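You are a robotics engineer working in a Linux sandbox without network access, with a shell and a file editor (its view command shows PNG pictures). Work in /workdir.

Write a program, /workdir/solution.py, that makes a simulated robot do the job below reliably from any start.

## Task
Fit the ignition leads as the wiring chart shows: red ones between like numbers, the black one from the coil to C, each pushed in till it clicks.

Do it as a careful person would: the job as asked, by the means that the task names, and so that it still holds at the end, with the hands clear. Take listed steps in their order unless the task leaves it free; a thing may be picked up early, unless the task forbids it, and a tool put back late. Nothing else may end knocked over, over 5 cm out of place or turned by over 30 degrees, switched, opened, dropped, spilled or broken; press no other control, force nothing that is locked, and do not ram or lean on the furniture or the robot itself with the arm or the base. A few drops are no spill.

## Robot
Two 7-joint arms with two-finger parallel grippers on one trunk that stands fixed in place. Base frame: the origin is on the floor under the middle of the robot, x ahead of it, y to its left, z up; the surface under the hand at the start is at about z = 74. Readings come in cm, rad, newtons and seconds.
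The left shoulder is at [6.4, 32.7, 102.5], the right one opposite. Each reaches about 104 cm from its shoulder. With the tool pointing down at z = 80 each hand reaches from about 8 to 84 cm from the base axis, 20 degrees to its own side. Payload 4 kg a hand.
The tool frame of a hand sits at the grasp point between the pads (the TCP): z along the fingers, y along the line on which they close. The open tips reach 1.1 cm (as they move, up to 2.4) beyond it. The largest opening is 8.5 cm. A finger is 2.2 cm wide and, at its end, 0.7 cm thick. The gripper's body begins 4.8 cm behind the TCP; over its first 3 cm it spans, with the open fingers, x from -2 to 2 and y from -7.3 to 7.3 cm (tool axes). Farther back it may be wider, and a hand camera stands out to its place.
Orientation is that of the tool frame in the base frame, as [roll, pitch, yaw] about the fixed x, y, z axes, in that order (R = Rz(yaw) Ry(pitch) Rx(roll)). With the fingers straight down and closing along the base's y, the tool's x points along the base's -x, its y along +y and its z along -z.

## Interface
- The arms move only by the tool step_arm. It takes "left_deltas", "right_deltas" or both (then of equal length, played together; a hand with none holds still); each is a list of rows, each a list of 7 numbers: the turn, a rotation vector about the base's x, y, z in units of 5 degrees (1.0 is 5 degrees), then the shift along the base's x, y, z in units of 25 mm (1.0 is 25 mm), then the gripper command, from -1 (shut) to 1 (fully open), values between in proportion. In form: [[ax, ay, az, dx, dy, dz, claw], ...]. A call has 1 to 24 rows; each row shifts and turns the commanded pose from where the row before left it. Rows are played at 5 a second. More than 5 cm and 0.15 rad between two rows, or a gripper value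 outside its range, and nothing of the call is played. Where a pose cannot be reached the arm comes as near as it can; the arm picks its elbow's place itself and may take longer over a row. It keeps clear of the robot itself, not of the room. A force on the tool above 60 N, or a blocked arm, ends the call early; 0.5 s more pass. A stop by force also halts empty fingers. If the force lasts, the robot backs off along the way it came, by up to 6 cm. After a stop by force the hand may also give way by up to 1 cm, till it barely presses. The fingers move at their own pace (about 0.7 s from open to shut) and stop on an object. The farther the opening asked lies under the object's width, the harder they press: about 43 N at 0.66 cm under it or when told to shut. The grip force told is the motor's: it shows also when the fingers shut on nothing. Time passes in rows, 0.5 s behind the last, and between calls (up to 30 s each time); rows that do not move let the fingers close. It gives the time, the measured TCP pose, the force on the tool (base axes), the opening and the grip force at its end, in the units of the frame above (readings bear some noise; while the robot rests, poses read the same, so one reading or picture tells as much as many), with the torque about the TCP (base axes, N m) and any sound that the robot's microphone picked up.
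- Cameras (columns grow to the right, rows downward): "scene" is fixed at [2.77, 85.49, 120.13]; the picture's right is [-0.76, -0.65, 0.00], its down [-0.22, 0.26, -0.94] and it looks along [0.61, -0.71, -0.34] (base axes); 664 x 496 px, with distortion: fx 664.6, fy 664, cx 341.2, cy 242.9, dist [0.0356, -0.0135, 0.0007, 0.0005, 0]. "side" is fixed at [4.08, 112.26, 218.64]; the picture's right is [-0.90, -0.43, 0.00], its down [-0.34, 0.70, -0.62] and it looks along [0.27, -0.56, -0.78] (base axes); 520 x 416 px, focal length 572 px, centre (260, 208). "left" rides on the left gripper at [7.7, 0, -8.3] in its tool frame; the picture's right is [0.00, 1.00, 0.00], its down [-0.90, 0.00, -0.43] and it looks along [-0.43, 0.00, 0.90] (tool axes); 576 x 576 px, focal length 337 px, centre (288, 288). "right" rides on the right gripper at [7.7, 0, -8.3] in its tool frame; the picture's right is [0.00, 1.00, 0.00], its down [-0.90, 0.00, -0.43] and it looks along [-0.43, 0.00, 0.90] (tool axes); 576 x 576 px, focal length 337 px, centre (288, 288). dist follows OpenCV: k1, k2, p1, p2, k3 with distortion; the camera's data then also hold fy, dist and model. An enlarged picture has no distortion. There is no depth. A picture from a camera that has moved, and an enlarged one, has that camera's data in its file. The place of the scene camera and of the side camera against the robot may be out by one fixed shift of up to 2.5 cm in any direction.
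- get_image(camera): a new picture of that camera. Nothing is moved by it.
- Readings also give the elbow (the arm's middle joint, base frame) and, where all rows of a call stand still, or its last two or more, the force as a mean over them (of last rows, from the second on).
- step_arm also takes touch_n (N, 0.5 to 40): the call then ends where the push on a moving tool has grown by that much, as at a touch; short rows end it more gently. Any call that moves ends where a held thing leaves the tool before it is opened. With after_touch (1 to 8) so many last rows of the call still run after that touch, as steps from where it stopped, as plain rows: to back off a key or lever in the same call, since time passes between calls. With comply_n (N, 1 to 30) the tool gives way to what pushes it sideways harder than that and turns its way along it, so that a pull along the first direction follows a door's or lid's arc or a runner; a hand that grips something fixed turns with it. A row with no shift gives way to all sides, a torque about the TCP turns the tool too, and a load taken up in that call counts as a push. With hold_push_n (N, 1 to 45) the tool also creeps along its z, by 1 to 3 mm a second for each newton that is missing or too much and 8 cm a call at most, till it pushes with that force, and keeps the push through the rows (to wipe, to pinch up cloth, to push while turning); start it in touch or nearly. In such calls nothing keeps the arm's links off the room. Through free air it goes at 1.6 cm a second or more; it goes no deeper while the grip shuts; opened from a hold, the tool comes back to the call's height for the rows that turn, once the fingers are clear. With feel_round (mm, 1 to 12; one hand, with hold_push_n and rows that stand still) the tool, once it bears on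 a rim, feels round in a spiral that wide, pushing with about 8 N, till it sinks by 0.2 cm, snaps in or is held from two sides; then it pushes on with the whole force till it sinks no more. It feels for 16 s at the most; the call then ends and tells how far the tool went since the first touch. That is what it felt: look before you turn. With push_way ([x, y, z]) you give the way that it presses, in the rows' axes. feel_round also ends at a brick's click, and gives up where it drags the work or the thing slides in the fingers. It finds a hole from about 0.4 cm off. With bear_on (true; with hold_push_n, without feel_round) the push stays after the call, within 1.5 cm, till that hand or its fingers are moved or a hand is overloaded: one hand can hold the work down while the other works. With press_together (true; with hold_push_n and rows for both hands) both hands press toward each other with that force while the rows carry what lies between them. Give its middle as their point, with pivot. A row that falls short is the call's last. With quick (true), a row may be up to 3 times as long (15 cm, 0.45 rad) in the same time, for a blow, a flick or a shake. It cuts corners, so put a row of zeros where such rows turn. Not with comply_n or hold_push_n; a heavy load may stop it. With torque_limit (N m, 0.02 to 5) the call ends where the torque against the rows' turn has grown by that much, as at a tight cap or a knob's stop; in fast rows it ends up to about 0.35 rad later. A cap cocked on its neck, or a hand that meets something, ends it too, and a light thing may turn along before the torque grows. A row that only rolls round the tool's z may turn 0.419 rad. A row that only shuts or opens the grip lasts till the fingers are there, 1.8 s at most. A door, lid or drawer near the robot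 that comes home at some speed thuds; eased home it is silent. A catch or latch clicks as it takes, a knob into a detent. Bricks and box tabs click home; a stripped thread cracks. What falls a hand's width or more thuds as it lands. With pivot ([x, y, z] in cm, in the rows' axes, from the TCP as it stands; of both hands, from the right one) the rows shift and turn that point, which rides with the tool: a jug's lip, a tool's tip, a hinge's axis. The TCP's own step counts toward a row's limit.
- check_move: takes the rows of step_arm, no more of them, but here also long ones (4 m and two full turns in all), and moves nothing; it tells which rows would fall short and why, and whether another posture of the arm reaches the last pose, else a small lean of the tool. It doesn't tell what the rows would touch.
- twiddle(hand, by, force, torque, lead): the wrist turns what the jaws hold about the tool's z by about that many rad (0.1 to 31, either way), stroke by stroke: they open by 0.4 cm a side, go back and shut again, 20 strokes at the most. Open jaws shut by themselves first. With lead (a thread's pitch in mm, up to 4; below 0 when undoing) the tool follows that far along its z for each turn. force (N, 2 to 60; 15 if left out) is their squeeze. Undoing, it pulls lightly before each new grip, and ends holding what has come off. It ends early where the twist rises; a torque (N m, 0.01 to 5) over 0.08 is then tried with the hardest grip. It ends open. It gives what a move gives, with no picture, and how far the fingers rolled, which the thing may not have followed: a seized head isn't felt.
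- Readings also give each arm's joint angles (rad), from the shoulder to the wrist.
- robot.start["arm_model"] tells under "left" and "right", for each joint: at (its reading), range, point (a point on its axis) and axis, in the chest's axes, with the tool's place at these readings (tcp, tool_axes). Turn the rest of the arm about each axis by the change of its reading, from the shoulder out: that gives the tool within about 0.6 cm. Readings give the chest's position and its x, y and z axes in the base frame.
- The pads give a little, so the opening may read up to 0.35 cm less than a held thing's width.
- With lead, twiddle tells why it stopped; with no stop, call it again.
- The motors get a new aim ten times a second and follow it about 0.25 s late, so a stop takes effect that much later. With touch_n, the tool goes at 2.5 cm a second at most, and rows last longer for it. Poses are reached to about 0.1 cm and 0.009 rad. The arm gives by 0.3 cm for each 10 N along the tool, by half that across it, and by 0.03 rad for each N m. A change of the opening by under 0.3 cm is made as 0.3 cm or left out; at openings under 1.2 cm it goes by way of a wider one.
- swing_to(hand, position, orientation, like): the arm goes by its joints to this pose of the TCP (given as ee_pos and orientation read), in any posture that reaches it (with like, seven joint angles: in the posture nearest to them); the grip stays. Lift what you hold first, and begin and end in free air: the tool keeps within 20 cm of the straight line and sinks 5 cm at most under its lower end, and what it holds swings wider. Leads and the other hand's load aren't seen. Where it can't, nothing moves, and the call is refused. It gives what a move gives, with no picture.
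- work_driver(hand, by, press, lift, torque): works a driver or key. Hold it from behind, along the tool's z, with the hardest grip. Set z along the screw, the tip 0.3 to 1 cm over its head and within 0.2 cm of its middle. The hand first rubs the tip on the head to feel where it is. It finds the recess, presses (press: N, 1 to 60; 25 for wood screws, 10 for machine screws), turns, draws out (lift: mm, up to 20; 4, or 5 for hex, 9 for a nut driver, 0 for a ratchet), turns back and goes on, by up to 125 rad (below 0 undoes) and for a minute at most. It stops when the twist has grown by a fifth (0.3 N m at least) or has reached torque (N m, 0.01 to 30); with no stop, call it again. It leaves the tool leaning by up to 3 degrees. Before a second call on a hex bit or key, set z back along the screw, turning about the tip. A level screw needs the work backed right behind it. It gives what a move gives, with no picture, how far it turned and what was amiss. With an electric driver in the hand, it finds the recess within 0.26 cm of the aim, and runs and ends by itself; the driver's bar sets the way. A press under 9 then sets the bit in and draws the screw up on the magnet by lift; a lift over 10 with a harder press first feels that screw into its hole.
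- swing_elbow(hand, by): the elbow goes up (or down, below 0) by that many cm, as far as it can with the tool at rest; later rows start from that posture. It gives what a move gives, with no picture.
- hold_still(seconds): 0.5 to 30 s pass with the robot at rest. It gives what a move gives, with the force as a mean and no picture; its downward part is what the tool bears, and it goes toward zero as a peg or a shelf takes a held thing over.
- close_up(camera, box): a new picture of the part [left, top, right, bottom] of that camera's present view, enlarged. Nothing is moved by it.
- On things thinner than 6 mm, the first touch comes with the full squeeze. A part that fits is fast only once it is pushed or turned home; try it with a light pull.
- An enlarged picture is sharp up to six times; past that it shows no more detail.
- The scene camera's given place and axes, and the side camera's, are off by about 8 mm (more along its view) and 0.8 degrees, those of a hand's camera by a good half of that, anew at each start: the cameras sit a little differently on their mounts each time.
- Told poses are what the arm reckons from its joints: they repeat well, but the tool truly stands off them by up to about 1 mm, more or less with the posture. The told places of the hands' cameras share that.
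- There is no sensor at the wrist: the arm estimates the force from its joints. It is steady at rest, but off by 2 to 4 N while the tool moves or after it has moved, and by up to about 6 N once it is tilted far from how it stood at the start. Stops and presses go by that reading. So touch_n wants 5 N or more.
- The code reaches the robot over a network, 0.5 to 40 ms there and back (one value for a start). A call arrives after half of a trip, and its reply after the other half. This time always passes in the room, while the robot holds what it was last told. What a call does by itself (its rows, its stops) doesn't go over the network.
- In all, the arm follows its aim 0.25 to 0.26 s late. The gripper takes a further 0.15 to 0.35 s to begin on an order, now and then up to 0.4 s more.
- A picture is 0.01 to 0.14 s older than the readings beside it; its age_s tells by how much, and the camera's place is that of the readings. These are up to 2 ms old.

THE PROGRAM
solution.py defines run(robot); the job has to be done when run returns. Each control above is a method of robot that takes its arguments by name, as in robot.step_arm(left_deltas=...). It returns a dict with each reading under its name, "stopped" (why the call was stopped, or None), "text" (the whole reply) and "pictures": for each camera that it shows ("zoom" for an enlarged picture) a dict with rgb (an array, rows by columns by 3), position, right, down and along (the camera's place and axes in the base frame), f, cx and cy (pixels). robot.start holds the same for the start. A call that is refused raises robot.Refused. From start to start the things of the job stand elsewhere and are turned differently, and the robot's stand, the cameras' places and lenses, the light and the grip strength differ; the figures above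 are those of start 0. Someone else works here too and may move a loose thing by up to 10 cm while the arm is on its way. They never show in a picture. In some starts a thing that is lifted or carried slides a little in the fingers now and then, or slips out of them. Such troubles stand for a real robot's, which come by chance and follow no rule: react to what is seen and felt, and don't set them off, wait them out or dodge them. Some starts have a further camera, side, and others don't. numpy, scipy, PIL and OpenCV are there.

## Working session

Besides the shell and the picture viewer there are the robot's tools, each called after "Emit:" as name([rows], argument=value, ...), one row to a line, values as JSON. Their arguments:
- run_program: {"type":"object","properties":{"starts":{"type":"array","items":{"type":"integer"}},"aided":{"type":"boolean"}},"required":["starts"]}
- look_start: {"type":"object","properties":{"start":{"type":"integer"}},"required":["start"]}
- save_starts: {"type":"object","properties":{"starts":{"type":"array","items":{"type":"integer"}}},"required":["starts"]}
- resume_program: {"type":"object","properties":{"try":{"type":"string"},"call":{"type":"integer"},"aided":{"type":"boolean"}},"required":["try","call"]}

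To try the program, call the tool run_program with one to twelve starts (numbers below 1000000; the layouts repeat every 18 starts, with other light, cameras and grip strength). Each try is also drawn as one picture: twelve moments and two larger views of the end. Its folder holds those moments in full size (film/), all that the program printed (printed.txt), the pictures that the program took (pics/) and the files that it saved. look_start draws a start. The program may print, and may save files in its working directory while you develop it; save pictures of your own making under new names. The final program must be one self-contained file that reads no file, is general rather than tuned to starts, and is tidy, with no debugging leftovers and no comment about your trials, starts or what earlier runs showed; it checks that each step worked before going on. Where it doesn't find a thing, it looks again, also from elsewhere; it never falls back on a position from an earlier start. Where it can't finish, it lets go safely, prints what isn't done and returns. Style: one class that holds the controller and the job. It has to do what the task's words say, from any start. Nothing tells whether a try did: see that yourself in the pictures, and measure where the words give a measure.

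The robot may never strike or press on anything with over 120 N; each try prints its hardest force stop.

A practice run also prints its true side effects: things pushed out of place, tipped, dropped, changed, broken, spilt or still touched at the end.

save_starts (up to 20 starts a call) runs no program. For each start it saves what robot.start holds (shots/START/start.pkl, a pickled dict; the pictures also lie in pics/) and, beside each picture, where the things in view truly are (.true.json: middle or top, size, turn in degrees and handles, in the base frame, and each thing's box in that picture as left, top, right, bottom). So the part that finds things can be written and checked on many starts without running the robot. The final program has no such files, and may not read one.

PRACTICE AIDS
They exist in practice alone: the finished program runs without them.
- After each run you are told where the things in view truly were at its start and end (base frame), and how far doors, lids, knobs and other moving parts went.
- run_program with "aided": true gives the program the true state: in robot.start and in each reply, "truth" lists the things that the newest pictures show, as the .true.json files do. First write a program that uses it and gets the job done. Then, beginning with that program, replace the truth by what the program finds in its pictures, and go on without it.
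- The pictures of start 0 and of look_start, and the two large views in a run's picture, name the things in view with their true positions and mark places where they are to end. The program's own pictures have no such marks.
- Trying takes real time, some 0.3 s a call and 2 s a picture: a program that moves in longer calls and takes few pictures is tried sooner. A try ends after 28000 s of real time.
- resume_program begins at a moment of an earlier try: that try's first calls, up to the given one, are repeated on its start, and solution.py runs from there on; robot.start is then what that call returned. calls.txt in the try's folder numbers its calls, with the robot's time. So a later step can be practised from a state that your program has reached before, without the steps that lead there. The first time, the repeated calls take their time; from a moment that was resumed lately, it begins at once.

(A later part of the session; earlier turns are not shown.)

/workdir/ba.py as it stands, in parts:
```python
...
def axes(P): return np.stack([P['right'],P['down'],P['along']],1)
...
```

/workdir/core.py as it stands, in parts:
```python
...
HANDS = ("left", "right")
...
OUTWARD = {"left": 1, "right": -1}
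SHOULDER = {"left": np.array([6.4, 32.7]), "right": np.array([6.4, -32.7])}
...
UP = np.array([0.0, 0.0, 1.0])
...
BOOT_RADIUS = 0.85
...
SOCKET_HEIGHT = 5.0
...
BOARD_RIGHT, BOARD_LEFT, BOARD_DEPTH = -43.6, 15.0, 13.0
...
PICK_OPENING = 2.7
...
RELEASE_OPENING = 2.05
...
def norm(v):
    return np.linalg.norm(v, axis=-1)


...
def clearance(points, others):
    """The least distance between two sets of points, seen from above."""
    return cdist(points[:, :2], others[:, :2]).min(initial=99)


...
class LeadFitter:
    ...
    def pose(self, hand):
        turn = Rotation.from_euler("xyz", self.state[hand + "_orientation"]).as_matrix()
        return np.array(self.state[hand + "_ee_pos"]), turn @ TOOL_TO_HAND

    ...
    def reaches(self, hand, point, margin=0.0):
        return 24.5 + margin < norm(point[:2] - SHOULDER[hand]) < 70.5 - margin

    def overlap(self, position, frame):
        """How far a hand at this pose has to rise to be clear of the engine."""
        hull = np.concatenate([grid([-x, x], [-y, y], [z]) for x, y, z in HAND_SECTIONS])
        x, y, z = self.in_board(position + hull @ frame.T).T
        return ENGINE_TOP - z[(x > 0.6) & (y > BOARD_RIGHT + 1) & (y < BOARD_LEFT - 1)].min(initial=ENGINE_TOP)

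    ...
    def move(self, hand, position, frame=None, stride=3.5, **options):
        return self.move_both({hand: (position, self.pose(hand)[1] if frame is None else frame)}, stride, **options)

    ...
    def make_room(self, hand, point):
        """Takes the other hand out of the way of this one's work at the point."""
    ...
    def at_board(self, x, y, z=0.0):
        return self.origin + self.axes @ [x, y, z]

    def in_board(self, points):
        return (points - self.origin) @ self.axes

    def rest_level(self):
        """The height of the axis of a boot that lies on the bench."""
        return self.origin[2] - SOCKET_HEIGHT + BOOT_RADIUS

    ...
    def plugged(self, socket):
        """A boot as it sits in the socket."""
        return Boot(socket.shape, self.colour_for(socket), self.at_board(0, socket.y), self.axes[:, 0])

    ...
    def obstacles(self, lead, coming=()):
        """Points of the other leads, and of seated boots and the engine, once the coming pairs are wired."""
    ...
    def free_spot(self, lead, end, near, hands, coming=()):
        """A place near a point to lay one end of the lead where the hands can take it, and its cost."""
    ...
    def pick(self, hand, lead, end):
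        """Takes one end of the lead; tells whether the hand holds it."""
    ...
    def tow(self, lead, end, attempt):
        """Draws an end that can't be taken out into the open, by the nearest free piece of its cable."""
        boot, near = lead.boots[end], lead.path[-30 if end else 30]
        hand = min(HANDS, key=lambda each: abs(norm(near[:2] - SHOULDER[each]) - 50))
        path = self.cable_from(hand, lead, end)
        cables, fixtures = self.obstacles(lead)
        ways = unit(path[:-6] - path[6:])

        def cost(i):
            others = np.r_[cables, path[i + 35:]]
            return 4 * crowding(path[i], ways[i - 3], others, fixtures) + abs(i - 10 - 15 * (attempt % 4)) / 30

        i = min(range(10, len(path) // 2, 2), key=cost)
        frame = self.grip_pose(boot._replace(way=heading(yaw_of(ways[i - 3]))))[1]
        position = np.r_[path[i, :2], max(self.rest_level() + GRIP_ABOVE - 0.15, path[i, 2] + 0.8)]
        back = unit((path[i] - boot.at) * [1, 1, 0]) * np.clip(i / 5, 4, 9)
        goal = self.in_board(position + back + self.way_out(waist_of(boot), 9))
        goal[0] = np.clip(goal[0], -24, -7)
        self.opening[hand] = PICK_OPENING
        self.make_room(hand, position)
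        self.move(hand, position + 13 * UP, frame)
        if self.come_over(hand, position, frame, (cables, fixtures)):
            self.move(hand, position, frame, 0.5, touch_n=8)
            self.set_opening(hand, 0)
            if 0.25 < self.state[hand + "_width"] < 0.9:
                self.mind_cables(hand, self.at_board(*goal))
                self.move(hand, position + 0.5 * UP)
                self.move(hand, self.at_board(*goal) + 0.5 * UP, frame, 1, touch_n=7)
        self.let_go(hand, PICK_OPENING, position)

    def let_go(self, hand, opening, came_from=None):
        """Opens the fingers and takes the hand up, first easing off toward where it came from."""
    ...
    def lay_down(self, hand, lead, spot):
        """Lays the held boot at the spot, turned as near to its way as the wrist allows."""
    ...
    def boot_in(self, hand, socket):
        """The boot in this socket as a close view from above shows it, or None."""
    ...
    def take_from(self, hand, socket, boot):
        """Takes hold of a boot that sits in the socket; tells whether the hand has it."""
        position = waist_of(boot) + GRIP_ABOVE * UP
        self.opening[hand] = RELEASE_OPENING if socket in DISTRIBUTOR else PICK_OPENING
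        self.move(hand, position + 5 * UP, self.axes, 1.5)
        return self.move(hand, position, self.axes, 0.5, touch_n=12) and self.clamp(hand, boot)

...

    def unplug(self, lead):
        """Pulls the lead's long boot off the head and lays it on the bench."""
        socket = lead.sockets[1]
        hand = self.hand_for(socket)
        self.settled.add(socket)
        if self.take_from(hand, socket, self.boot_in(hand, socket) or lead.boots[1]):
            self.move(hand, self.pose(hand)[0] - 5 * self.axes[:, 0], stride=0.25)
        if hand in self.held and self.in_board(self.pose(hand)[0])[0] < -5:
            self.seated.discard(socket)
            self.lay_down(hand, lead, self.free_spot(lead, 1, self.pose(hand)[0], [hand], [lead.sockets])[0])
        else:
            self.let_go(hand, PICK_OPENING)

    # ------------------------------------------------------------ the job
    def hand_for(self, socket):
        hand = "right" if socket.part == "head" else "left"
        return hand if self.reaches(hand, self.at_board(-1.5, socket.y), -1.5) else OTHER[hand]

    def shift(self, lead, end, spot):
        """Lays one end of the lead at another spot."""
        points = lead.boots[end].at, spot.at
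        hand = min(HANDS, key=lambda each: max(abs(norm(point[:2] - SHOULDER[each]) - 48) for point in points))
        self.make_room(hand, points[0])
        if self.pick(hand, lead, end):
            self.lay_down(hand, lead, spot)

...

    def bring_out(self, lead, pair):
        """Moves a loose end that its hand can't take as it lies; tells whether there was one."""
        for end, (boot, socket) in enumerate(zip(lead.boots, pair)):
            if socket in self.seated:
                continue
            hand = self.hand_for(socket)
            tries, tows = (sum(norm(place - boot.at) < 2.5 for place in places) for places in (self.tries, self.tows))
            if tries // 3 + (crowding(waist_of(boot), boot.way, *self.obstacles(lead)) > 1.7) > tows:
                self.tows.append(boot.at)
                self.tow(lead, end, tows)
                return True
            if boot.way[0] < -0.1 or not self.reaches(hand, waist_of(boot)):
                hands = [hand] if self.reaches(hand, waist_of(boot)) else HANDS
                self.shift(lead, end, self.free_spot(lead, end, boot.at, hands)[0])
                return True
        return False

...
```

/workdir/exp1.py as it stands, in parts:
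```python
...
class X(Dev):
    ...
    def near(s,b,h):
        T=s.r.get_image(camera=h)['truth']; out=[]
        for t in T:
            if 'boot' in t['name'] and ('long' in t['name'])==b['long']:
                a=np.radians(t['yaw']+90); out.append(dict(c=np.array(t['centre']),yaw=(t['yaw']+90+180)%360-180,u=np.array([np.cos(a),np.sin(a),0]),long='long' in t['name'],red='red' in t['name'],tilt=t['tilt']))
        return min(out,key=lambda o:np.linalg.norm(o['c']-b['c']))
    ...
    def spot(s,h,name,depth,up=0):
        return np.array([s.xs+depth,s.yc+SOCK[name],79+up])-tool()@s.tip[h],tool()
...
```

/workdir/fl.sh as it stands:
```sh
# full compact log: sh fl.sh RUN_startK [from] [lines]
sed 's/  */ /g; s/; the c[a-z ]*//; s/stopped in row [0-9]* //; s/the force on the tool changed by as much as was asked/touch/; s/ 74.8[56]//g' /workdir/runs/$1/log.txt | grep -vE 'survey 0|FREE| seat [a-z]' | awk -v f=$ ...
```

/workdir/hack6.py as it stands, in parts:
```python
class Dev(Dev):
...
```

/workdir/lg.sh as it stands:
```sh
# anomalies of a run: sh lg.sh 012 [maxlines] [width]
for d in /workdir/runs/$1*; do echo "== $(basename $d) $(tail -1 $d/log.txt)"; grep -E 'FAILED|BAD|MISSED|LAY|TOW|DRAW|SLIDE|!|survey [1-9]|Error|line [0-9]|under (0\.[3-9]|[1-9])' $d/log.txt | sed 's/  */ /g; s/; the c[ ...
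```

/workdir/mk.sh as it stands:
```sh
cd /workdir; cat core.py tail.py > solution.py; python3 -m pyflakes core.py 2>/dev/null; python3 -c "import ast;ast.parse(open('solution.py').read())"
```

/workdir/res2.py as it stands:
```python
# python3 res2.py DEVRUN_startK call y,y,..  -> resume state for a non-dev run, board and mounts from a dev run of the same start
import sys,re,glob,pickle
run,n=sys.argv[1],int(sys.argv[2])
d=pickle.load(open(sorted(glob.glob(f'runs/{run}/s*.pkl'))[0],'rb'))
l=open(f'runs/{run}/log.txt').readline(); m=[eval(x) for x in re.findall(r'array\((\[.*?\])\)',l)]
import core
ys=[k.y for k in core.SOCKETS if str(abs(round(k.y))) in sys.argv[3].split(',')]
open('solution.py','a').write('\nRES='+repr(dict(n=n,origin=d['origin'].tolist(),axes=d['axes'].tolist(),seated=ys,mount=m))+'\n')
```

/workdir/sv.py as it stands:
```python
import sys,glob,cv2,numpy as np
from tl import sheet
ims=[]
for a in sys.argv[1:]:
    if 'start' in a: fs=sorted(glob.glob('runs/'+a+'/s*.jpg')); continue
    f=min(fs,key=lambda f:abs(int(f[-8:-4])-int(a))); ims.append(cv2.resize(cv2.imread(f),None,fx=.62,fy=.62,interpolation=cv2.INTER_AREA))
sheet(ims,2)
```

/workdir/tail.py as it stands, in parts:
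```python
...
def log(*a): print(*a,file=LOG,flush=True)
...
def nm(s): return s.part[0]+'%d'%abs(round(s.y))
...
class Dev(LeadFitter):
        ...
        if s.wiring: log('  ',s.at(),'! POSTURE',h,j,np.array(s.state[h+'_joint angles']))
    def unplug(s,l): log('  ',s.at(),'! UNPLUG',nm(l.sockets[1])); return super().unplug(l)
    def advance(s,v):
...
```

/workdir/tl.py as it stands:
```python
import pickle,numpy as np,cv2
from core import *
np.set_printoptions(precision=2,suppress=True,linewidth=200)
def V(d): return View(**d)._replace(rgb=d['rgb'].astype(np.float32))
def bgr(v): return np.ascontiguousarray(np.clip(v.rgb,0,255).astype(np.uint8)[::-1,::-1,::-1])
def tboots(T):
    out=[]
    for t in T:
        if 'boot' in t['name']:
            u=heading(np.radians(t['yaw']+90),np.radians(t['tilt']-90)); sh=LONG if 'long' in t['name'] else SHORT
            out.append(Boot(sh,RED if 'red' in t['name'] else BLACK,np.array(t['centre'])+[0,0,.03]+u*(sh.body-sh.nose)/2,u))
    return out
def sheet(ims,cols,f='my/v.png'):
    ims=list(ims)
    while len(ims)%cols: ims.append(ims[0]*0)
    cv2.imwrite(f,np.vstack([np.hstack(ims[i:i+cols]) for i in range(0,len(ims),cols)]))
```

```bash
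cd /workdir; sh lg.sh 043 12 150; sed -n '/464 t422/,$p' runs/042_start408/log.txt | grep -v ' seat ' | cut -c1-170 | head -30; ls runs/042_start408/s*.jpg | tr '\n' ' '
```

```text
== 043_start412 [506 t522] END seated 10 proven 10
 [36 t50] LAY right [ 61.12 -21.86 76.67] S[ 57.6 -11.21 74.86] y0 p0
 [373 t386] LAY right [ 54.54 -37.48 76.71] S[ 47.61 -21.22 74.86] y-23 p0
 [452 t472] push MISSED hole [ 0. -38.2 0. ] maxF 29 end [ 1.09 -0.03 0.07] [-4. 0.6 0.1] 0.0:0 0.3:1 0.4:4 0.5:8 0.6:9 1.0:9 1.0:16 1.1:22 1.1:29 1.1
 [457 t476] seat BAD h38 [-0.91 0.07 -0. ] [0.22, 0.53, 0.43, 0.18, 0.26, 0.97, 0.2, 0.51, 0.96, 0.21, 1.0, 0.98, 0.25, 0.25, 0.18] true None
== 043_start413 [525 t533] END seated 10 proven 10
 [37 t55] LAY left [40.45 -1.88 76.59] L[38.47 -4.19] y-23 p0
 [297 t308] SLIDE 4 True crowd 0.5
 [301 t311] DRAW 2.3 True
 [385 t399] LAY right [ 54.6 -31.89 76.69] S[ 46.44 -22.2] y23 p0
 ! 387 400.4 ['(right hand): the held thing left the tool'] [('right', [54.41, -31.86, 78.94], [0.4, 0.6, -2.1], 0.0)]
 [410 t423] LAY right [ 54.81 -31.73 76.68] S[ 46.44 -22.2] y23 p0
== 043_start414 [497 t501] END seated 10 proven 10
 [36 t47] LAY left [58.07 19.94 76.71] L[50.43 18.68] y0 p0
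 [227 t231] DRAW 0.9 True
 [293 t297] TOW K[69.2 45.2] y0 p0 0
== 043_start415 [475 t487] END seated 10 proven 10
 [230 t232] SLIDE 4 True crowd 1.0
 [234 t236] DRAW 4.2 True
 [346 t352] TOW S[ 53.39 -26.24] y7 p0 0
== 043_start416 [472 t475] END seated 10 proven 10
 [354 t364] LAY right [ 50.36 -33.99 76.59] S[ 43.42 -24.2] y23 p0
== 043_start417 [571 t576] END seated 10 proven 10
 [37 t57] LAY right [55.7 -3.07 76.74] L[58.57 -5.23 74.86] y46 p0
 [63 t82] LAY left [58.63 5.78 76.64] S[59.49 8.77 74.86] y0 p0
 [89 t109] LAY right [ 57.55 -16.39 76.74] S[ 55.61 -13.25 74.86] y0 p0
 [190 t214] SLIDE 4 True crowd 1.0
 ! 255 275.2 ['(right hand): the arm was blocked (hand on something outside)'] [('right', [63.59, -20.37, 81.07], [-7.2, -0.9, 0.1], 1.55)]
 [255 t275] push MISSED hole [ 0.01 -32.18 0.01] maxF 48 end [ 1.43 -0.01 -0.15] [-7.2 -0.9 0.1] 0.1:1 0.2:3 0.5:3 0.6:6 0.7:10 1.0:8 1.2:9 1.3:12 1.3
 [260 t280] seat BAD h32 [-0.59 0.06 0. ] [0.23, 0.65, 0.72, 0.25, 0.96, 0.98, 0.24, 1.0, 1.0, 0.31, 0.26, 0.25, 0.27, 0.21, 0.28] true None
 [452 t464] LAY right [ 60.09 -34.11 76.58] S[ 47.66 -21.3 74.86] y0 p0
[464 t422] survey 1 boots 4 leads 1 seated 8 J [-0.9  0.7 -2.   1.6 -2.5 -1.8 -1. ] [-0.4  0.4 -1.4  1.4 -2.8 -1.6 -0.9]
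[464 t422] plan d12 h26 S[ 55.71 -36.06  74.85] y-22 p0 L[ 51.9  -46.7   74.85] y-22 p0 crowd [2. 0.] under 0.0
   [464 t422] TOW S[ 55.71 -36.06  74.85] y-22 p0 0
   [480 t448] FREE right [ -6.73 -44.44   0.92] [-0.9 -0.6 -0.1]
[492 t459] survey 0 boots 2 leads 1 seated 8 J [-0.4  0.5 -1.7  1.5 -2.6 -1.7 -1.3] [-1.1  0.3 -1.8  1.6 -2.9 -1.6 -0.8]
[492 t459] plan d12 h26 S[ 49.96 -32.71  74.85] y-15 p0 L[ 49.58 -43.88  74.85] y-15 p0 crowd [1.74 0.  ] under 0.0
   [492 t459] TOW S[ 49.96 -32.71  74.85] y-15 p0 0
   [508 t482] FREE right [-10.73 -42.57   0.91] [ 0.6 -0.8  0. ]
[520 t494] survey 0 boots 2 leads 1 seated 8 J [-0.4  0.5 -1.7  1.5 -2.6 -1.7 -1.3] [-1.   0.3 -1.8  1.6 -2.8 -1.6 -0.8]
[520 t494] plan d12 h26 S[ 44.79 -30.76  74.85] y-8 p0 L[ 46.02 -41.24  74.85] y-8 p0 crowd [2. 0.] under 0.0
   [520 t494] TOW S[ 44.79 -30.76  74.85] y-8 p0 0
      ! OOR 522 left  row 13 (row 13: joint 4 at its end (1 is at the shoulder);  [35.1, -28.47, 99.56] [1.108, 1.176, -0.988, 0.073, -2.175, -1.92, -1.168]
   [539 t527] FREE left [-10.5  -42.02   0.96] [-2.5 -1.2  0.6]
      ! OOR 542 left  row 7 (row 7: joint 4 at its end (1 is at the shoulder); sh [39.0, -30.09, 90.28] [1.1, 1.333, -1.88, 0.03, -1.265, -1.813, -1.005]
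   [553 t566] ! POSTURE left [-0.33  0.7  -1.94  1.52 -2.47 -1.84 -1.5 ] [-0.95  0.39 -1.4   1.53 -2.76 -1.54 -0.45]
[562 t568] survey 0 boots 2 leads 1 seated 8 J [-0.5  0.2 -1.4  1.5 -2.9 -1.6 -0.9] [-1.5  0.1 -2.   1.6 -3.1 -1.6 -0.5]
[562 t568] plan d12 h26 S[ 41.39 -30.04  74.85] y7 p0 L[ 45.42 -40.36  74.85] y7 p0 crowd [0. 0.] under 0.0
   [572 t581] pick right OK S[ 41.21 -30.1   74.84] y6 p1 [0.93, 0.92] w 1.56 32.2 z 76.63 true None
   [572 t581] LAY right [ 39.73 -30.29  76.63] S[ 37.57 -27.22  74.85] y0 p0
   [577 t588] FREE right [-13.46 -38.96   0.77] [-0.4 -1.1  0.5]
[589 t600] survey 0 boots 2 leads 1 seated 8 J [-0.4  0.2 -1.4  1.5 -2.9 -1.6 -0.9] [-1.1  0.3 -1.8  1.6 -2.9 -1.6 -0.8]
[589 t600] plan d12 h26 S[ 37.91 -26.54  74.85] y23 p0 L[ 44.22 -39.56  74.85] y7 p0 crowd [0. 0.] under 0.0
   [600 t617] pick left OK S[ 37.84 -26.63  74.84] y20 p-0 [0.67, 0.92, 0.9, 0.9, 0.47, 0.92, 0.9, 0.85] w 1.56 31.3 z 76.72 true None
   [612 t632] pick right OK L[ 44.02 -39.88  74.84] y-0 p1 [0.68, 0.84, 0.88, 0.84, 0.42, 0.77, 0.86, 0.98] w 1.69 31.7 z 76.63 true None
     [618 t641] grip ok S[ 1.46  0.   -1.89] y0 p-1 -> S[ 1.5   0.03 -1.94] y0 p-0 [1.0] true None
     [630 t650] push ok hole [ -0.04 -11.98  -0.05] maxF 16 end [1.34 0.01 0.06] [-2.6 -1.5  0.4] 0.1:2 0.2:4 0.4:5 0.4:7 0.7:8 0.7:10 0.8:13 0.9:16 1.3:13 1.3:3
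   [632 t653] FREE left [ -1.53 -12.08   5.04] [-0.4 -1.3 -0.6]
     [639 t665] grip ok L[ 1.93 -0.   -1.79] y-0 p1 -> L[ 1.91  0.01 -1.76] y0 p1 [1.0] true None
     [655 t677] push ok hole [  0.03 -26.2    0.04] maxF 20 end [2.02 0.   0.  ] [-0.4 -0.4 -2.1] 0.1:0 0.3:0 0.5:-0 0.6:4 0.7:4 1.0:5 1.3:5 1.4:8 1.4:12 1.5:14 1.5:17 1.
[668 t683] survey 0 boots 0 leads 0 seated 10 J [-0.5  0.2 -1.4  1.5 -2.9 -1.6 -0.9] [-0.8  0.5 -1.9  1.6 -2.7 -1.7 -1.1]
runs/042_start408/s0029.jpg runs/042_start408/s0038.jpg runs/042_start408/s0112.jpg runs/042_start408/s0121.jpg runs/042_start408/s0209.jpg runs/042_start408/s0218.jpg runs/042_start408/s0298.jpg runs/042_start408/s0307.jpg runs/042_start408/s0329.jpg runs/042_start408/s0338.jpg runs/042_start408/s0360.jpg runs/042_start408/s0369.jpg runs/042_start408/s0408.jpg runs/042_start408/s0417.jpg runs/042_start408/s0455.jpg runs/042_start408/s0464.jpg runs/042_start408/s0492.jpg runs/042_start408/s0520.jpg runs/042_start408/s0562.jpg runs/042_start408/s0589.jpg runs/042_start408/s0668.jpg 
```

```bash
cd /workdir && python3 - <<'E'
s=open('core.py').read()
def rep(a,b):
    global s
    assert s.count(a)==1,(s.count(a),a)
    s=s.replace(a,b)
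rep('''    def overlap(self, position, frame):
''','''    def handiest(self, *points):
        """The hand that has these points nearest to the middle of its reach."""
        return min(HANDS, key=lambda hand: max(abs(norm(point[:2] - SHOULDER[hand]) - 48) for point in points))

    def overlap(self, position, frame):
''')
rep('''        boot, near = lead.boots[end], lead.path[-30 if end else 30]
        hand = min(HANDS, key=lambda each: abs(norm(near[:2] - SHOULDER[each]) - 50))
''','''        boot, hand = lead.boots[end], self.handiest(lead.path[-30 if end else 30])
''')
rep('''        points = lead.boots[end].at, spot.at
        hand = min(HANDS, key=lambda each: max(abs(norm(point[:2] - SHOULDER[each]) - 48) for point in points))
        self.make_room(hand, points[0])
''','''        hand = self.handiest(lead.boots[end].at, spot.at)
        self.make_room(hand, lead.boots[end].at)
''')
rep('''    def unplug(self, lead):
        """Pulls the lead's long boot off the head and lays it on the bench."""
        socket = lead.sockets[1]
        hand = self.hand_for(socket)
        self.settled.add(socket)
        if self.take_from(hand, socket, self.boot_in(hand, socket) or lead.boots[1]):
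            self.move(hand, self.pose(hand)[0] - 5 * self.axes[:, 0], stride=0.25)
        if hand in self.held and self.in_board(self.pose(hand)[0])[0] < -5:
            self.seated.discard(socket)
            self.lay_down(hand, lead, self.free_spot(lead, 1, self.pose(hand)[0], [hand], [lead.sockets])[0])
        else:
            self.let_go(hand, PICK_OPENING)
''','''    def pull_off(self, hand, socket):
        """Pulls the boot out of this socket; tells whether the hand has it."""
        if self.take_from(hand, socket, self.boot_in(hand, socket) or self.plugged(socket)):
            self.move(hand, self.pose(hand)[0] - 5 * self.axes[:, 0], stride=0.25)
        if hand in self.held and self.in_board(self.pose(hand)[0])[0] < -5:
            self.seated.discard(socket)
        else:
            self.let_go(hand, RELEASE_OPENING)
        return hand in self.held

    def unplug(self, lead):
        """Pulls the lead's long boot off the head and lays it on the bench."""
        socket = lead.sockets[1]
        hand = self.hand_for(socket)
        self.settled.add(socket)
        if self.pull_off(hand, socket):
            self.lay_down(hand, lead, self.free_spot(lead, 1, self.pose(hand)[0], [hand], [lead.sockets])[0])
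''')
rep('''    def bring_out(self, lead, pair):
''','''    def haul_out(self, lead, socket, end):
        """Lifts a tangled lead clear of all others by this end, and lays it out beside the board."""
        boot = lead.boots[end]
        hand = HANDS[end] if self.reaches(HANDS[end], boot.at) else HANDS[1 - end]
        self.make_room(hand, boot.at)
        if not (self.pull_off(hand, socket) if socket in self.seated else self.pick(hand, lead, end)):
            return
        x, y, _ = self.in_board(self.pose(hand)[0])
        beside = (BOARD_LEFT if hand == "left" else BOARD_RIGHT) + 10 * OUTWARD[hand]
        spread = 6 * OUTWARD[HANDS[end]]
        for place in ((min(x, -4), y, 15), (-8, y, 41), (-8, beside - spread, 41), (-8, beside + spread, 10)):
            if hand not in self.held or not self.move(hand, self.at_board(*place), self.axes, 2, touch_n=12):
                break
        if hand in self.held:
            at = np.r_[self.pose(hand)[0][:2], self.rest_level()]
            self.lay_down(hand, lead, boot._replace(at=at, way=self.axes[:, 0]))

    def bring_out(self, lead, pair):
''')
rep('''                self.tows.append(boot.at)
                self.tow(lead, end, tows)
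                return True
''','''                self.tows.append(boot.at)
                if len(self.tows) % 7:
                    self.tow(lead, end, tows)
                else:
                    self.haul_out(lead, pair[1 - end], 1 - end)
                return True
''')
open('core.py','w').write(s)
t=open('tail.py').read()
t=t.replace("    def unplug(s,l):","    def haul_out(s,l,k,e): log('  ',s.at(),'! HAUL',nm(k),e); return super().haul_out(l,k,e)\n    def unplug(s,l):")
open('tail.py','w').write(t)
E
cat hack6.py; cat hack5.py
cat > hack7.py <<'E'

_bo=Dev.bring_out
def bo(s,l,p):
    s.hd=getattr(s,'hd',set())
    if p not in s.hd:
        s.hd.add(p); e=len(s.hd)%2; s.haul_out(l,p[e],e); return True
    return _bo(s,l,p)
Dev.bring_out=bo
E
sh mk.sh; cat hack7.py >> solution.py
```

```text
class Dev(Dev):
    steps=0
    def advance(s,v):
        s.steps+=1
        if s.steps>10: raise KeyError('enough')
        return super().advance(v)

class Dev(Dev):
    lost=set()
    def line_up(s,h,k):
        if k not in s.lost and any(k in p and s.seated&set(p) for p in s.wiring):
            s.lost.add(k); log('   HACK drop',nm(k)); s.set_opening(h,2.6); s.set_opening(h,0); s.held.pop(h,None); return None
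        return super().line_up(h,k)
```

Emit:
run_program(starts=[400], aided=true)

```text
start 400: the program ran to its end; ended at 855 s after 666 calls; force stops 0; side effects: none; picture: runs/044_start400/film.png
truly, at the start (base frame, cm): coil lead middle [33.8, 37.6, 74.4]; short black lead boot middle [42.6, 43.8, 74.8], turned -86.0 degrees; short black lead boot middle [43.3, 32.6, 74.8], turned -86.0 degrees; plug lead middle [26.4, 6.9, 74.5]; short red lead boot middle [34.7, 16.6, 74.8], turned -63.0 degrees; long red lead boot middle [38.0, 8.7, 74.9], turned -51.0 degrees; plug lead middle [37.2, 7.5, 74.4]; short red lead boot middle [49.9, 9.4, 74.8], turned -107.0 degrees; long red lead boot middle [46.4, -1.3, 74.8], turned -105.0 degrees; plug lead middle [37.4, -13.2, 74.4]; short red lead boot middle [49.0, -7.6, 74.8], turned -89.0 degrees; long red lead boot middle [48.8, -18.8, 74.8], turned -89.0 degrees; plug lead middle [41.0, -28.2, 74.4]; short red lead boot middle [53.9, -27.2, 74.8], turned -110.0 degrees; long red lead boot middle [49.6, -37.5, 74.8], turned -110.0 degrees
truly, at the end (base frame, cm): coil lead middle [44.4, 27.1, 78.1]; short black lead boot middle [53.5, 32.5, 79.0], turned -90.0 degrees; short black lead boot middle [53.6, 21.8, 79.0], turned -90.0 degrees; plug lead middle [43.7, 2.8, 78.4]; short red lead boot middle [53.6, 15.8, 79.0], turned -89.0 degrees; long red lead boot middle [53.2, -10.5, 79.0], turned -90.0 degrees; plug lead middle [42.5, 10.2, 76.9]; short red lead boot middle [53.6, 18.8, 79.0], turned -91.0 degrees; long red lead boot middle [53.2, 1.5, 79.0], turned -90.0 degrees; plug lead middle [42.2, 2.7, 77.2]; short red lead boot middle [53.6, 9.8, 79.0], turned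 -90.0 degrees; long red lead boot middle [53.2, -4.5, 79.0], turned -90.0 degrees; plug lead middle [44.5, -1.6, 78.3]; short red lead boot middle [53.6, 12.8, 79.0], turned -88.0 degrees; long red lead boot middle [53.2, -16.5, 79.0], turned -91.0 degrees; wiring chart middle [84.3, 5.7, 87.3], turned -85.0 degrees
```

```bash
cd /workdir && sh lg.sh 044 30 150; L=$(grep -A4 HAUL runs/044_start400/log.txt | grep survey | sed 's/\[\([0-9]*\) .*/\1/' | tr '\n' ' '); echo $L; python3 sv.py 044_start400 $L
```

```text
== 044_start400 [666 t855] END seated 10 proven 10
 [26 t36] ! HAUL d0 1
 [40 t91] LAY left [46.36 40.68 89.01] K[46.36 40.68] y0 p0
 [135 t178] ! HAUL d3 0
 [149 t234] LAY left [46.39 52.65 88.94] S[46.39 52.65] y0 p0
 [244 t326] ! HAUL h26 1
 [258 t375] LAY right [ 46.33 -37.73 89.03] L[ 46.33 -37.73] y0 p0
 ! 260 381.2 ['(right hand): touch; the'] [('right', [44.38, -37.72, 77.95], [0.8, -1.3, -0.4], 1.56)]
 [283 t403] LAY right [ 53.17 -26.95 76.73] S[ 48.44 -20.2] y-23 p0
 [300 t415] ! HAUL d6 0
 ! OOR 314 left row 6 (row 6: joint 4 at its end (1 is at the shoulder); sh [37.74, -25.83, 102.39] [1.07, 1.138, -0.787, 0.037, -2.361, -1.972, -1.1]
 [314 t447] LAY left [ 37.74 -25.83 102.39] S[ 37.74 -25.83] y0 p0
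 [324 t470] ! POSTURE left [-0.83 0.24 -1.41 1.52 -2.91 -1.58 -0.58] [-0.95 0.39 -1.4 1.53 -2.77 -1.54 -0.44]
 [345 t488] SLIDE 4 True crowd 0.8
 [361 t509] SLIDE 4 True crowd 1.0
 [382 t531] push MISSED hole [ -0.01 -12. -0.01] maxF 15 end [ 0.81 -0. -0.11] [ 1.2 -1.4 0.1] -0.0:0 0.3:0 0.3:3 0.5:4 0.6:8 0.8:6 0.8:12 0.8:15 0.8:
 [387 t536] seat BAD d12 [-0.58 -0.08 -0. ] [0.35, 0.59, 0.22, 0.96, 0.96, 0.22, 1.0, 1.0, 0.24, 0.34, 0.35, 0.25] true [-0.58 -0.04 0. ]
 [436 t578] ! HAUL h38 1
 [450 t629] LAY right [ 46.49 -37.84 88.99] L[ 46.49 -37.84] y0 p0
 [549 t732] LAY left [35.96 40.25 76.61] L[34.42 28.79] y-46 p0
55 164 273 465
```

View /workdir/my/v.png

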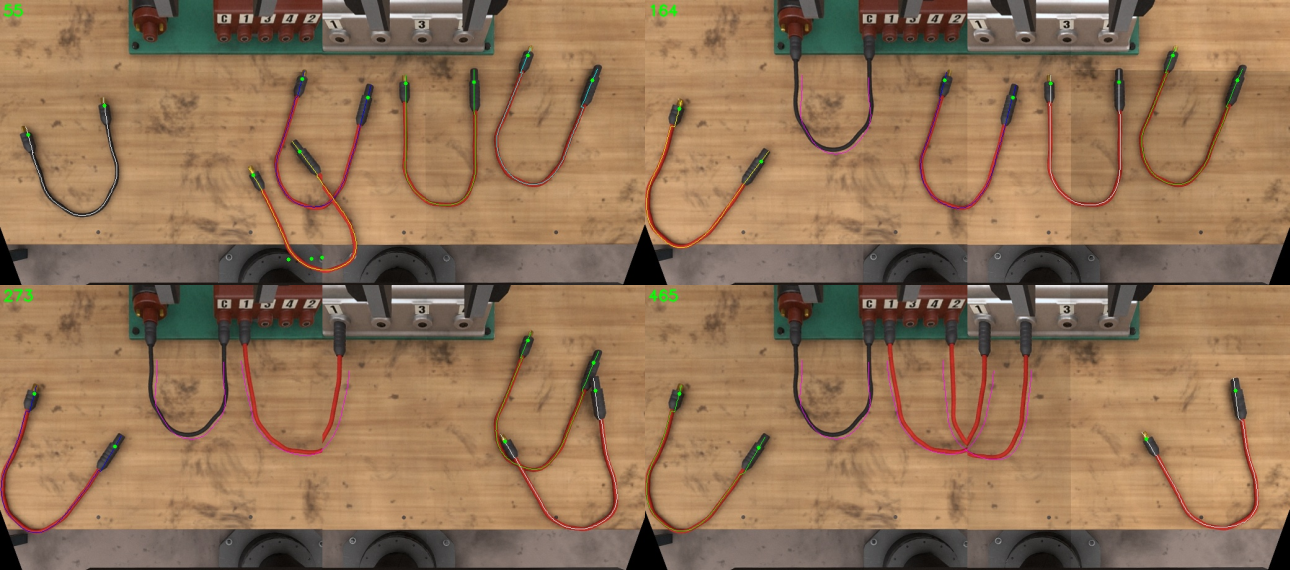

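```bash
cd /workdir && python3 - <<'E'
s=open('core.py').read()
def rep(a,b):
    global s
    assert s.count(a)==1,(s.count(a),a)
    s=s.replace(a,b)
i=s.index('    def haul_out('); j=s.index('    def bring_out(')
s=s[:i]+'''    def haul_out(self, lead, socket, end):
        """Lifts a tangled lead by this end till it hangs free, and lays it where there is most room."""
        boot, cables = lead.boots[end], self.obstacles(lead)[0]
        hand = self.handiest(boot.at)
        places = [self.at_board(-7, y, BOOT_RADIUS - SOCKET_HEIGHT) for y in range(-60, 32, 2)]
        to_middle = self.axes @ [-9, -5.6 * OUTWARD[HANDS[end]], 0]
        place = max(places, key=lambda at: 99 * self.reaches(hand, at, 4) - 0.05 * norm(at - boot.at)
                    + min(clearance(at + to_middle[None], cables), 12))
        self.make_room(hand, boot.at)
        if not (self.pull_off(hand, socket) if socket in self.seated else self.pick(hand, lead, end)):
            return
        self.make_room(hand, place)
        x, y, _ = self.in_board(self.pose(hand)[0])
        for goal in (self.at_board(min(x, -4), y, 14), self.at_board(-8, y, 32), place + 34 * UP, place + 14 * UP):
            if hand not in self.held or not self.move(hand, goal, self.axes, 2, touch_n=12):
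                break
        if hand in self.held:
            position, frame = self.pose(hand)
            at = np.r_[(position + frame @ self.held[hand].at)[:2], self.rest_level()]
            self.lay_down(hand, lead, boot._replace(at=at, way=self.axes[:, 0]))

'''+s[j:]
rep('if len(self.tows) % 7:','if len(self.tows) % 4:')
rep('''        if hand in self.held and self.in_board(self.pose(hand)[0])[0] < -5:
''','''        if hand in self.held and self.state[hand + "_width"] > 1.2 and self.in_board(self.pose(hand)[0])[0] < -5:
''')
open('core.py','w').write(s)
E
sh mk.sh; python3 res2.py 037_start301 1750 11,0,9,38,6,32
```

```text
(no output)
```

Emit:
resume_program(try="036_start301", call=1750, aided=true)

```text
start 301: the program ran to its end; ended at 3014 s after 650 calls; force stops 0; side effects: none; picture: runs/045_start301/film.png
truly, at the start (base frame, cm): coil lead middle [26.8, 43.5, 74.4]; short black lead boot middle [37.6, 44.8, 74.8], turned -114.0 degrees; short black lead boot middle [33.0, 34.6, 74.8], turned -114.0 degrees; plug lead middle [27.6, 17.4, 74.4]; short red lead boot middle [40.5, 17.1, 74.8], turned -116.0 degrees; long red lead boot middle [35.2, 7.2, 74.8], turned -116.0 degrees; plug lead middle [33.0, -5.4, 74.4]; short red lead boot middle [45.1, -1.6, 74.8], turned -98.0 degrees; long red lead boot middle [43.5, -12.7, 74.8], turned -97.0 degrees; plug lead middle [26.2, -5.8, 74.6]; short red lead boot middle [38.9, -6.3, 74.8], turned -117.0 degrees; long red lead boot middle [33.7, -16.2, 74.8], turned -117.0 degrees; plug lead middle [26.6, -21.7, 74.4]; short red lead boot middle [39.5, -21.5, 74.8], turned -113.0 degrees; long red lead boot middle [34.6, -31.6, 74.8], turned -113.0 degrees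; wiring chart middle [80.4, 4.3, 87.3], turned -90.0 degrees
truly, at the end (base frame, cm): coil lead middle [39.5, 26.4, 78.1]; short black lead boot middle [48.6, 32.5, 78.9], turned -90.0 degrees; short black lead boot middle [48.6, 21.8, 79.0], turned -91.0 degrees; plug lead middle [38.6, 2.7, 78.8]; short red lead boot middle [48.6, 15.7, 79.0], turned -87.0 degrees; long red lead boot middle [48.2, -10.5, 79.0], turned -91.0 degrees; plug lead middle [37.6, 11.1, 77.8]; short red lead boot middle [48.6, 18.8, 79.0], turned -91.0 degrees; long red lead boot middle [48.2, 1.5, 79.0], turned -90.0 degrees; plug lead middle [40.4, -0.7, 78.1]; short red lead boot middle [48.5, 12.8, 79.0], turned -90.0 degrees; long red lead boot middle [48.1, -16.5, 79.0], turned -91.0 degrees; plug lead middle [37.1, 2.7, 79.4]; short red lead boot middle [48.6, 9.8, 79.0], turned -89.0 degrees; long red lead boot middle [48.2, -4.5, 79.0], turned -90.0 degrees; wiring chart middle [80.4, 4.3, 87.3], turned -90.0 degrees
```

```bash
cd /workdir; grep -E 'TOW|HAUL|LAY|pick|push|OOR' runs/045_start301/log.txt | sed 's/  */ /g; s/ 74.85//g' | cut -c1-80 | head -50; L=$(grep -A9 HAUL runs/045_start301/log.txt | grep survey | sed 's/\[\([0-9]*\) .*/\1/' | tr '\n' ' '); echo $L
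```

```text
 [1761 t2161] TOW S[49.36 -1.39] y-83 p0 0
 [1801 t2215] pick right OK L[44.65 3.2 74.86] y39 p-0 [0.88, 0.96] w 1.68 36.7 
 [1809 t2226] pick left FAILED S[49.05 -1.9] y-70 p0 [0.69] w 2.76 0.1 z 90.96 t
 [1809 t2226] LAY right [ 43.28 -16.73 83.53] L[44.51 -5.27] y-46 p0
 [1828 t2253] TOW S[48.64 -5.19] y-98 p0 0
 [1862 t2297] pick right FAILED S[48.41 -4.88] y-102 p1 [0.91] w 2.69 0.1 z 90.9
 [1872 t2301] TOW S[48.64 -5.19] y-98 p0 1
 [1906 t2353] pick right FAILED S[48.38 -4.98] y-103 p0 [0.93] w 2.69 0.1 z 90.9
 [1916 t2357] ! HAUL h26 1
 [1927 t2372] pick left OK L[47.13 0.97 74.83] y14 p1 [0.94, 0.89] w 1.61 37.0 z
 [1931 t2412] LAY left [42.57 37.69 88.82] L[44.43 37.68] y-0 p0
 [1957 t2447] pick right OK L[ 35.92 -32.13 74.84] y-23 p-0 [0.96, 0.98] w 1.56 
 [1969 t2463] pick left OK S[ 40.49 -21.27 74.86] y2 p-1 [0.87, 0.79] w 1.68 37.
 [1988 t2485] push ok hole [ 0.02 -11.95 0.02] maxF 20 end [ 1.34 0.03 -0. ] [-0
 [2014 t2508] push ok hole [ 0.03 -26.25 0.04] maxF 28 end [ 2. 0.04 -0. ] [ 1.5
 [2027 t2515] TOW S[48.24 33.21] y-98 p0 0
 [2063 t2560] pick left OK L[38.2 45.09 74.86] y25 p-1 [0.91, 0.92] w 1.68 36.7 
 [2063 t2560] LAY left [36.42 44.32 76.66] L[40.52 25.73] y-23 p0
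 [2094 t2605] pick left OK S[51.81 39.3 74.84] y-27 p-0 [0.96, 0.89] w 1.61 36.8
 ! OOR 2110 right row 11 (row 11: joint 4 at its end (1 is at the shoulder); [38
 [2119 t2664] pick right FAILED L[37.54 32.68] y43 p-1 [0.32, 0.09] w 2.09 0.0 z
 [2119 t2664] LAY left [48.41 43.34 83.4 ] S[44.53 38.73] y-23 p0
 [2152 t2710] pick left FAILED L[39.26 34.2] y83 p-7 [0.74, 0.84, 0.82, 0.81, 0.
 [2161 t2713] TOW L[39.8 33.04] y90 p0 0
 [2199 t2764] pick left OK L[44.46 28.93] y50 p-0 [0.93, 0.79] w 1.56 36.5 z 76.
 [2199 t2764] LAY left [43.25 27.43 76.65] L[42.52 24.73] y-0 p0
 [2216 t2783] TOW L[41.3 29.9] y45 p0 0
 ! OOR 2224 right row 3 (row 3: joint 4 at its end (1 is at the shoulder); sh [3
 [2264 t2859] pick right OK L[37.62 28.55 76.92] y44 p17 [0.33, 0.47, 0.9, 0.9, 
 [2276 t2873] pick left OK S[42.94 36.15] y4 p-1 [0.91, 0.85] w 1.61 37.2 z 76.6
 [2295 t2893] push ok hole [ 0.01 -2.97 0.01] maxF 24 end [ 1.31 -0.01 -0.02] [-
 [2305 t2910] LAY right [43.82 1.56 86.01] L[33.51 11.73] y46 p0
 [2340 t2955] pick right OK L[36.72 3.69 74.87] y-3 p3 [0.84, 0.75] w 1.56 36.4 
 [2361 t2974] push ok hole [ 0.03 -20.25 0.03] maxF 16 end [ 2.08 -0. -0.03] [-3
1947
```

```bash
cd /workdir && ls runs/045_start301/s*.jpg | sed 's/.*\/s//; s/.jpg//' | tr '\n' ' '; python3 sv.py 045_start301 1947 2053 2082 2161
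```

```text
1761 1790 1828 1856 1872 1900 1916 1947 2027 2053 2080 2138 2161 2189 2216 2250 2322 2375 
```

```bash
cd /workdir && python3 sv.py 045_start301 1947 2053 2080 2161 2250 2375
```

```text
(no output)
```

View /workdir/my/v.png

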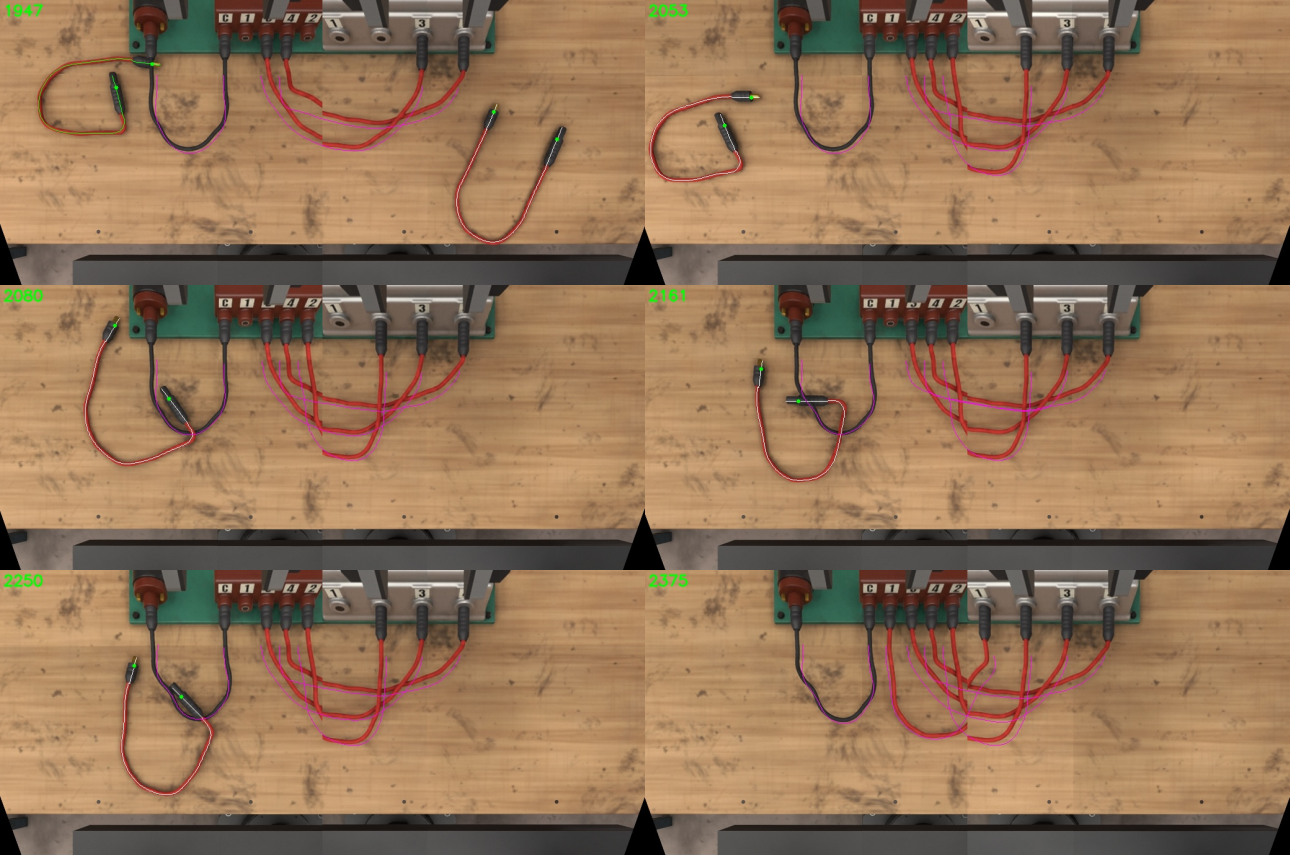

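```bash
cd /workdir && python3 - <<'E'
s=open('core.py').read()
a='''            self.seated.discard(socket)
        else:
            self.let_go(hand, RELEASE_OPENING)
'''
assert a in s
s=s.replace(a,'''            self.seated.discard(socket)
            self.firm.discard(socket)
        else:
            self.let_go(hand, RELEASE_OPENING)
''')
open('core.py','w').write(s)
E
cat > hack8.py <<'E'

class Dev(Dev):
    hd=set()
    def bring_out(s,l,p):
        if p not in s.hd and s.seated&set(p):
            s.hd.add(p); e=int(p[1] in s.seated); s.haul_out(l,p[e],e); return True
        return super().bring_out(l,p)
    def pull_off(s,h,k):
        r=super().pull_off(h,k); log('  ',s.at(),'! PULL',nm(k),r,s.state[h+'_width'],s.in_board(s.pose(h)[0])); return r
E
sh mk.sh; cat hack5.py hack8.py >> solution.py
```

```text
(no output)
```

Emit:
run_program(starts=[417,408], aided=true)

```text
start 417: the program ran to its end; ended at 1123 s after 988 calls; force stops 0; side effects: none; picture: runs/046_start417/film.png
truly, at the start (base frame, cm): coil lead middle [52.3, 34.7, 74.4]; short black lead boot middle [63.1, 35.2, 74.8], turned -118.0 degrees; short black lead boot middle [57.8, 25.3, 74.8], turned -118.0 degrees; plug lead middle [40.4, 13.2, 74.6]; short red lead boot middle [53.0, 16.7, 74.8], turned -99.0 degrees; long red lead boot middle [50.2, 4.7, 74.9], turned -102.0 degrees; plug lead middle [46.9, 5.4, 74.4]; short red lead boot middle [59.7, 7.3, 74.8], turned -106.0 degrees; long red lead boot middle [56.1, -3.4, 74.8], turned -106.0 degrees; plug lead middle [45.5, -19.3, 74.4]; short red lead boot middle [58.1, -16.6, 74.8], turned -103.0 degrees; long red lead boot middle [55.2, -27.4, 74.8], turned -103.0 degrees; plug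 lead middle [50.3, -41.8, 74.4]; short red lead boot middle [60.5, -33.9, 74.8], turned -77.0 degrees; long red lead boot middle [62.6, -45.0, 74.8], turned -77.0 degrees
truly, at the end (base frame, cm): coil lead middle [54.4, 17.1, 78.2]; short black lead boot middle [63.6, 22.5, 79.0], turned -90.0 degrees; short black lead boot middle [63.6, 11.8, 79.0], turned -90.0 degrees; plug lead middle [52.4, 0.3, 77.3]; short red lead boot middle [63.6, 8.8, 79.0], turned -91.0 degrees; long red lead boot middle [63.2, -8.5, 79.0], turned -90.0 degrees; plug lead middle [52.3, -7.0, 77.0]; short red lead boot middle [63.6, -0.2, 79.0], turned -89.0 degrees; long red lead boot middle [63.2, -14.5, 79.0], turned -90.0 degrees; plug lead middle [54.5, -11.7, 77.8]; short red lead boot middle [63.6, 2.8, 79.0], turned -88.0 degrees; long red lead boot middle [63.1, -26.4, 79.0], turned -91.0 degrees; plug lead middle [53.6, -7.2, 78.2]; short red lead boot middle [63.6, 5.8, 79.0], turned -88.0 degrees; long red lead boot middle [63.2, -20.5, 79.0], turned -90.0 degrees; wiring chart middle [94.0, -2.7, 87.3], turned -86.0 degrees

start 408: the program ran to its end; ended at 1407 s after 1280 calls; force stops 0; side effects: none; picture: runs/046_start408/film.png
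truly, at the start (base frame, cm): coil lead middle [33.8, 35.6, 74.4]; short black lead boot middle [44.5, 34.6, 74.8], turned -127.0 degrees; short black lead boot middle [37.9, 25.6, 74.8], turned -126.0 degrees; plug lead middle [24.0, 9.5, 74.4]; short red lead boot middle [34.9, 16.3, 74.8], turned -83.0 degrees; long red lead boot middle [35.9, 5.2, 74.8], turned -83.0 degrees; plug lead middle [26.9, -7.0, 74.4]; short red lead boot middle [38.0, -0.5, 74.8], turned -84.0 degrees; long red lead boot middle [38.7, -11.6, 74.8], turned -84.0 degrees; plug lead middle [29.1, -13.2, 74.6]; short red lead boot middle [40.0, -6.7, 74.8], turned -85.0 degrees; long red lead boot middle [41.2, -17.9, 74.8], turned -86.0 degrees; plug lead middle [41.7, -36.9, 74.4]; short red lead boot middle [54.6, -35.9, 74.8], turned -110.0 degrees; long red lead boot middle [50.3, -46.2, 74.8], turned -110.0 degrees
truly, at the end (base frame, cm): coil lead middle [39.4, 17.1, 78.0]; short black lead boot middle [48.6, 22.5, 79.0], turned -91.0 degrees; short black lead boot middle [48.6, 11.8, 79.0], turned -90.0 degrees; plug lead middle [37.5, 0.3, 77.1]; short red lead boot middle [48.6, 8.8, 79.0], turned -89.0 degrees; long red lead boot middle [48.2, -8.5, 79.0], turned -91.0 degrees; plug lead middle [38.8, -7.2, 77.3]; short red lead boot middle [48.6, 5.8, 79.0], turned -90.0 degrees; long red lead boot middle [48.2, -20.4, 79.0], turned -92.0 degrees; plug lead middle [39.4, -11.7, 78.4]; short red lead boot middle [48.6, 2.8, 79.0], turned -87.0 degrees; long red lead boot middle [48.1, -26.4, 79.0], turned -91.0 degrees; plug lead middle [37.1, -7.2, 77.4]; short red lead boot middle [48.6, -0.2, 79.0], turned -89.0 degrees; long red lead boot middle [48.1, -14.5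, 79.0], turned -90.0 degrees; wiring chart middle [80.5, -7.3, 87.3], turned -92.0 degrees
```

```bash
cd /workdir; for k in 417 408; do echo == $k; grep -E 'TOW|HAUL|PULL|FAILED|OOR|stopped|Error|left the tool' runs/046_start$k/log.txt | sed 's/  */ /g; s/ 74.85//g; s/the force on the tool changed by as much as was asked/touch/' | cut -c1-130 | head -32; done
```

```text
== 417
 [159 t169] ! HAUL d9 0
 [166 t187] ! PULL d9 True 1.68 [-6.61 -8.97 1.82]
 ! OOR 170 left row 4 (row 4: joint 6 at its end (1 is at the shoulder); sh [57.1, -3.22, 109.79] [0.579, 1.002, -0.843, 0.115, -2
 [317 t362] ! HAUL d6 0
 [323 t378] ! PULL d6 True 1.68 [-6.66 -6.06 1.85]
 ! 329 414.2 ['stopped in row 13 (left hand): touch; the '] [('left', [57.52, 23.72, 78.01], [-0.3, 1.0, 2.3], 1.68)]
 [400 t478] ! HAUL d12 0
 [409 t494] ! PULL d12 False 2.08 [ -1.43 -11.72 11.1 ]
 [528 t601] ! HAUL d3 0
 [534 t618] ! PULL d3 True 1.55 [-6.48 -2.98 1.89]
 [578 t691] pick right FAILED L[52.09 1.18 78.33] y-45 p22 [0.43, 0.49, 0.61, 0.61, 0.45, 0.52, 0.45, 0.62] w 8.53 0.0 z 96.01 tru
 [587 t694] TOW L[53.39 1.28 74.86] y-30 p0 0
 [729 t834] ! HAUL d0 1
 [735 t850] ! PULL d0 True 1.55 [-6.41 -0.04 1.86]
== 408
 [103 t100] ! HAUL d9 0
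 [110 t117] ! PULL d9 True 1.61 [-6.42 -9.13 1.81]
 [245 t271] ! HAUL d6 0
 [252 t290] ! PULL d6 True 1.56 [-6.51 -6.17 1.7 ]
 [438 t484] ! HAUL d3 0
 [445 t502] ! PULL d3 True 1.56 [-6.53 -3. 1.71]
 [620 t678] ! HAUL d0 1
 [626 t694] ! PULL d0 True 1.56 [-6.48 -0. 1.79]
 [785 t858] TOW S[ 55.51 -36.06] y-22 p0 0
 [811 t887] TOW S[ 49.76 -33.31] y-15 p0 0
 [856 t936] pick left FAILED None [] w 2.68 0.1 z 89.97 true S[ 46.35 -30.67 74.8 ] y2 p0
 [975 t1071] ! HAUL d12 0
 [982 t1090] ! PULL d12 True 1.69 [ -6.78 -11.94 1.79]
```

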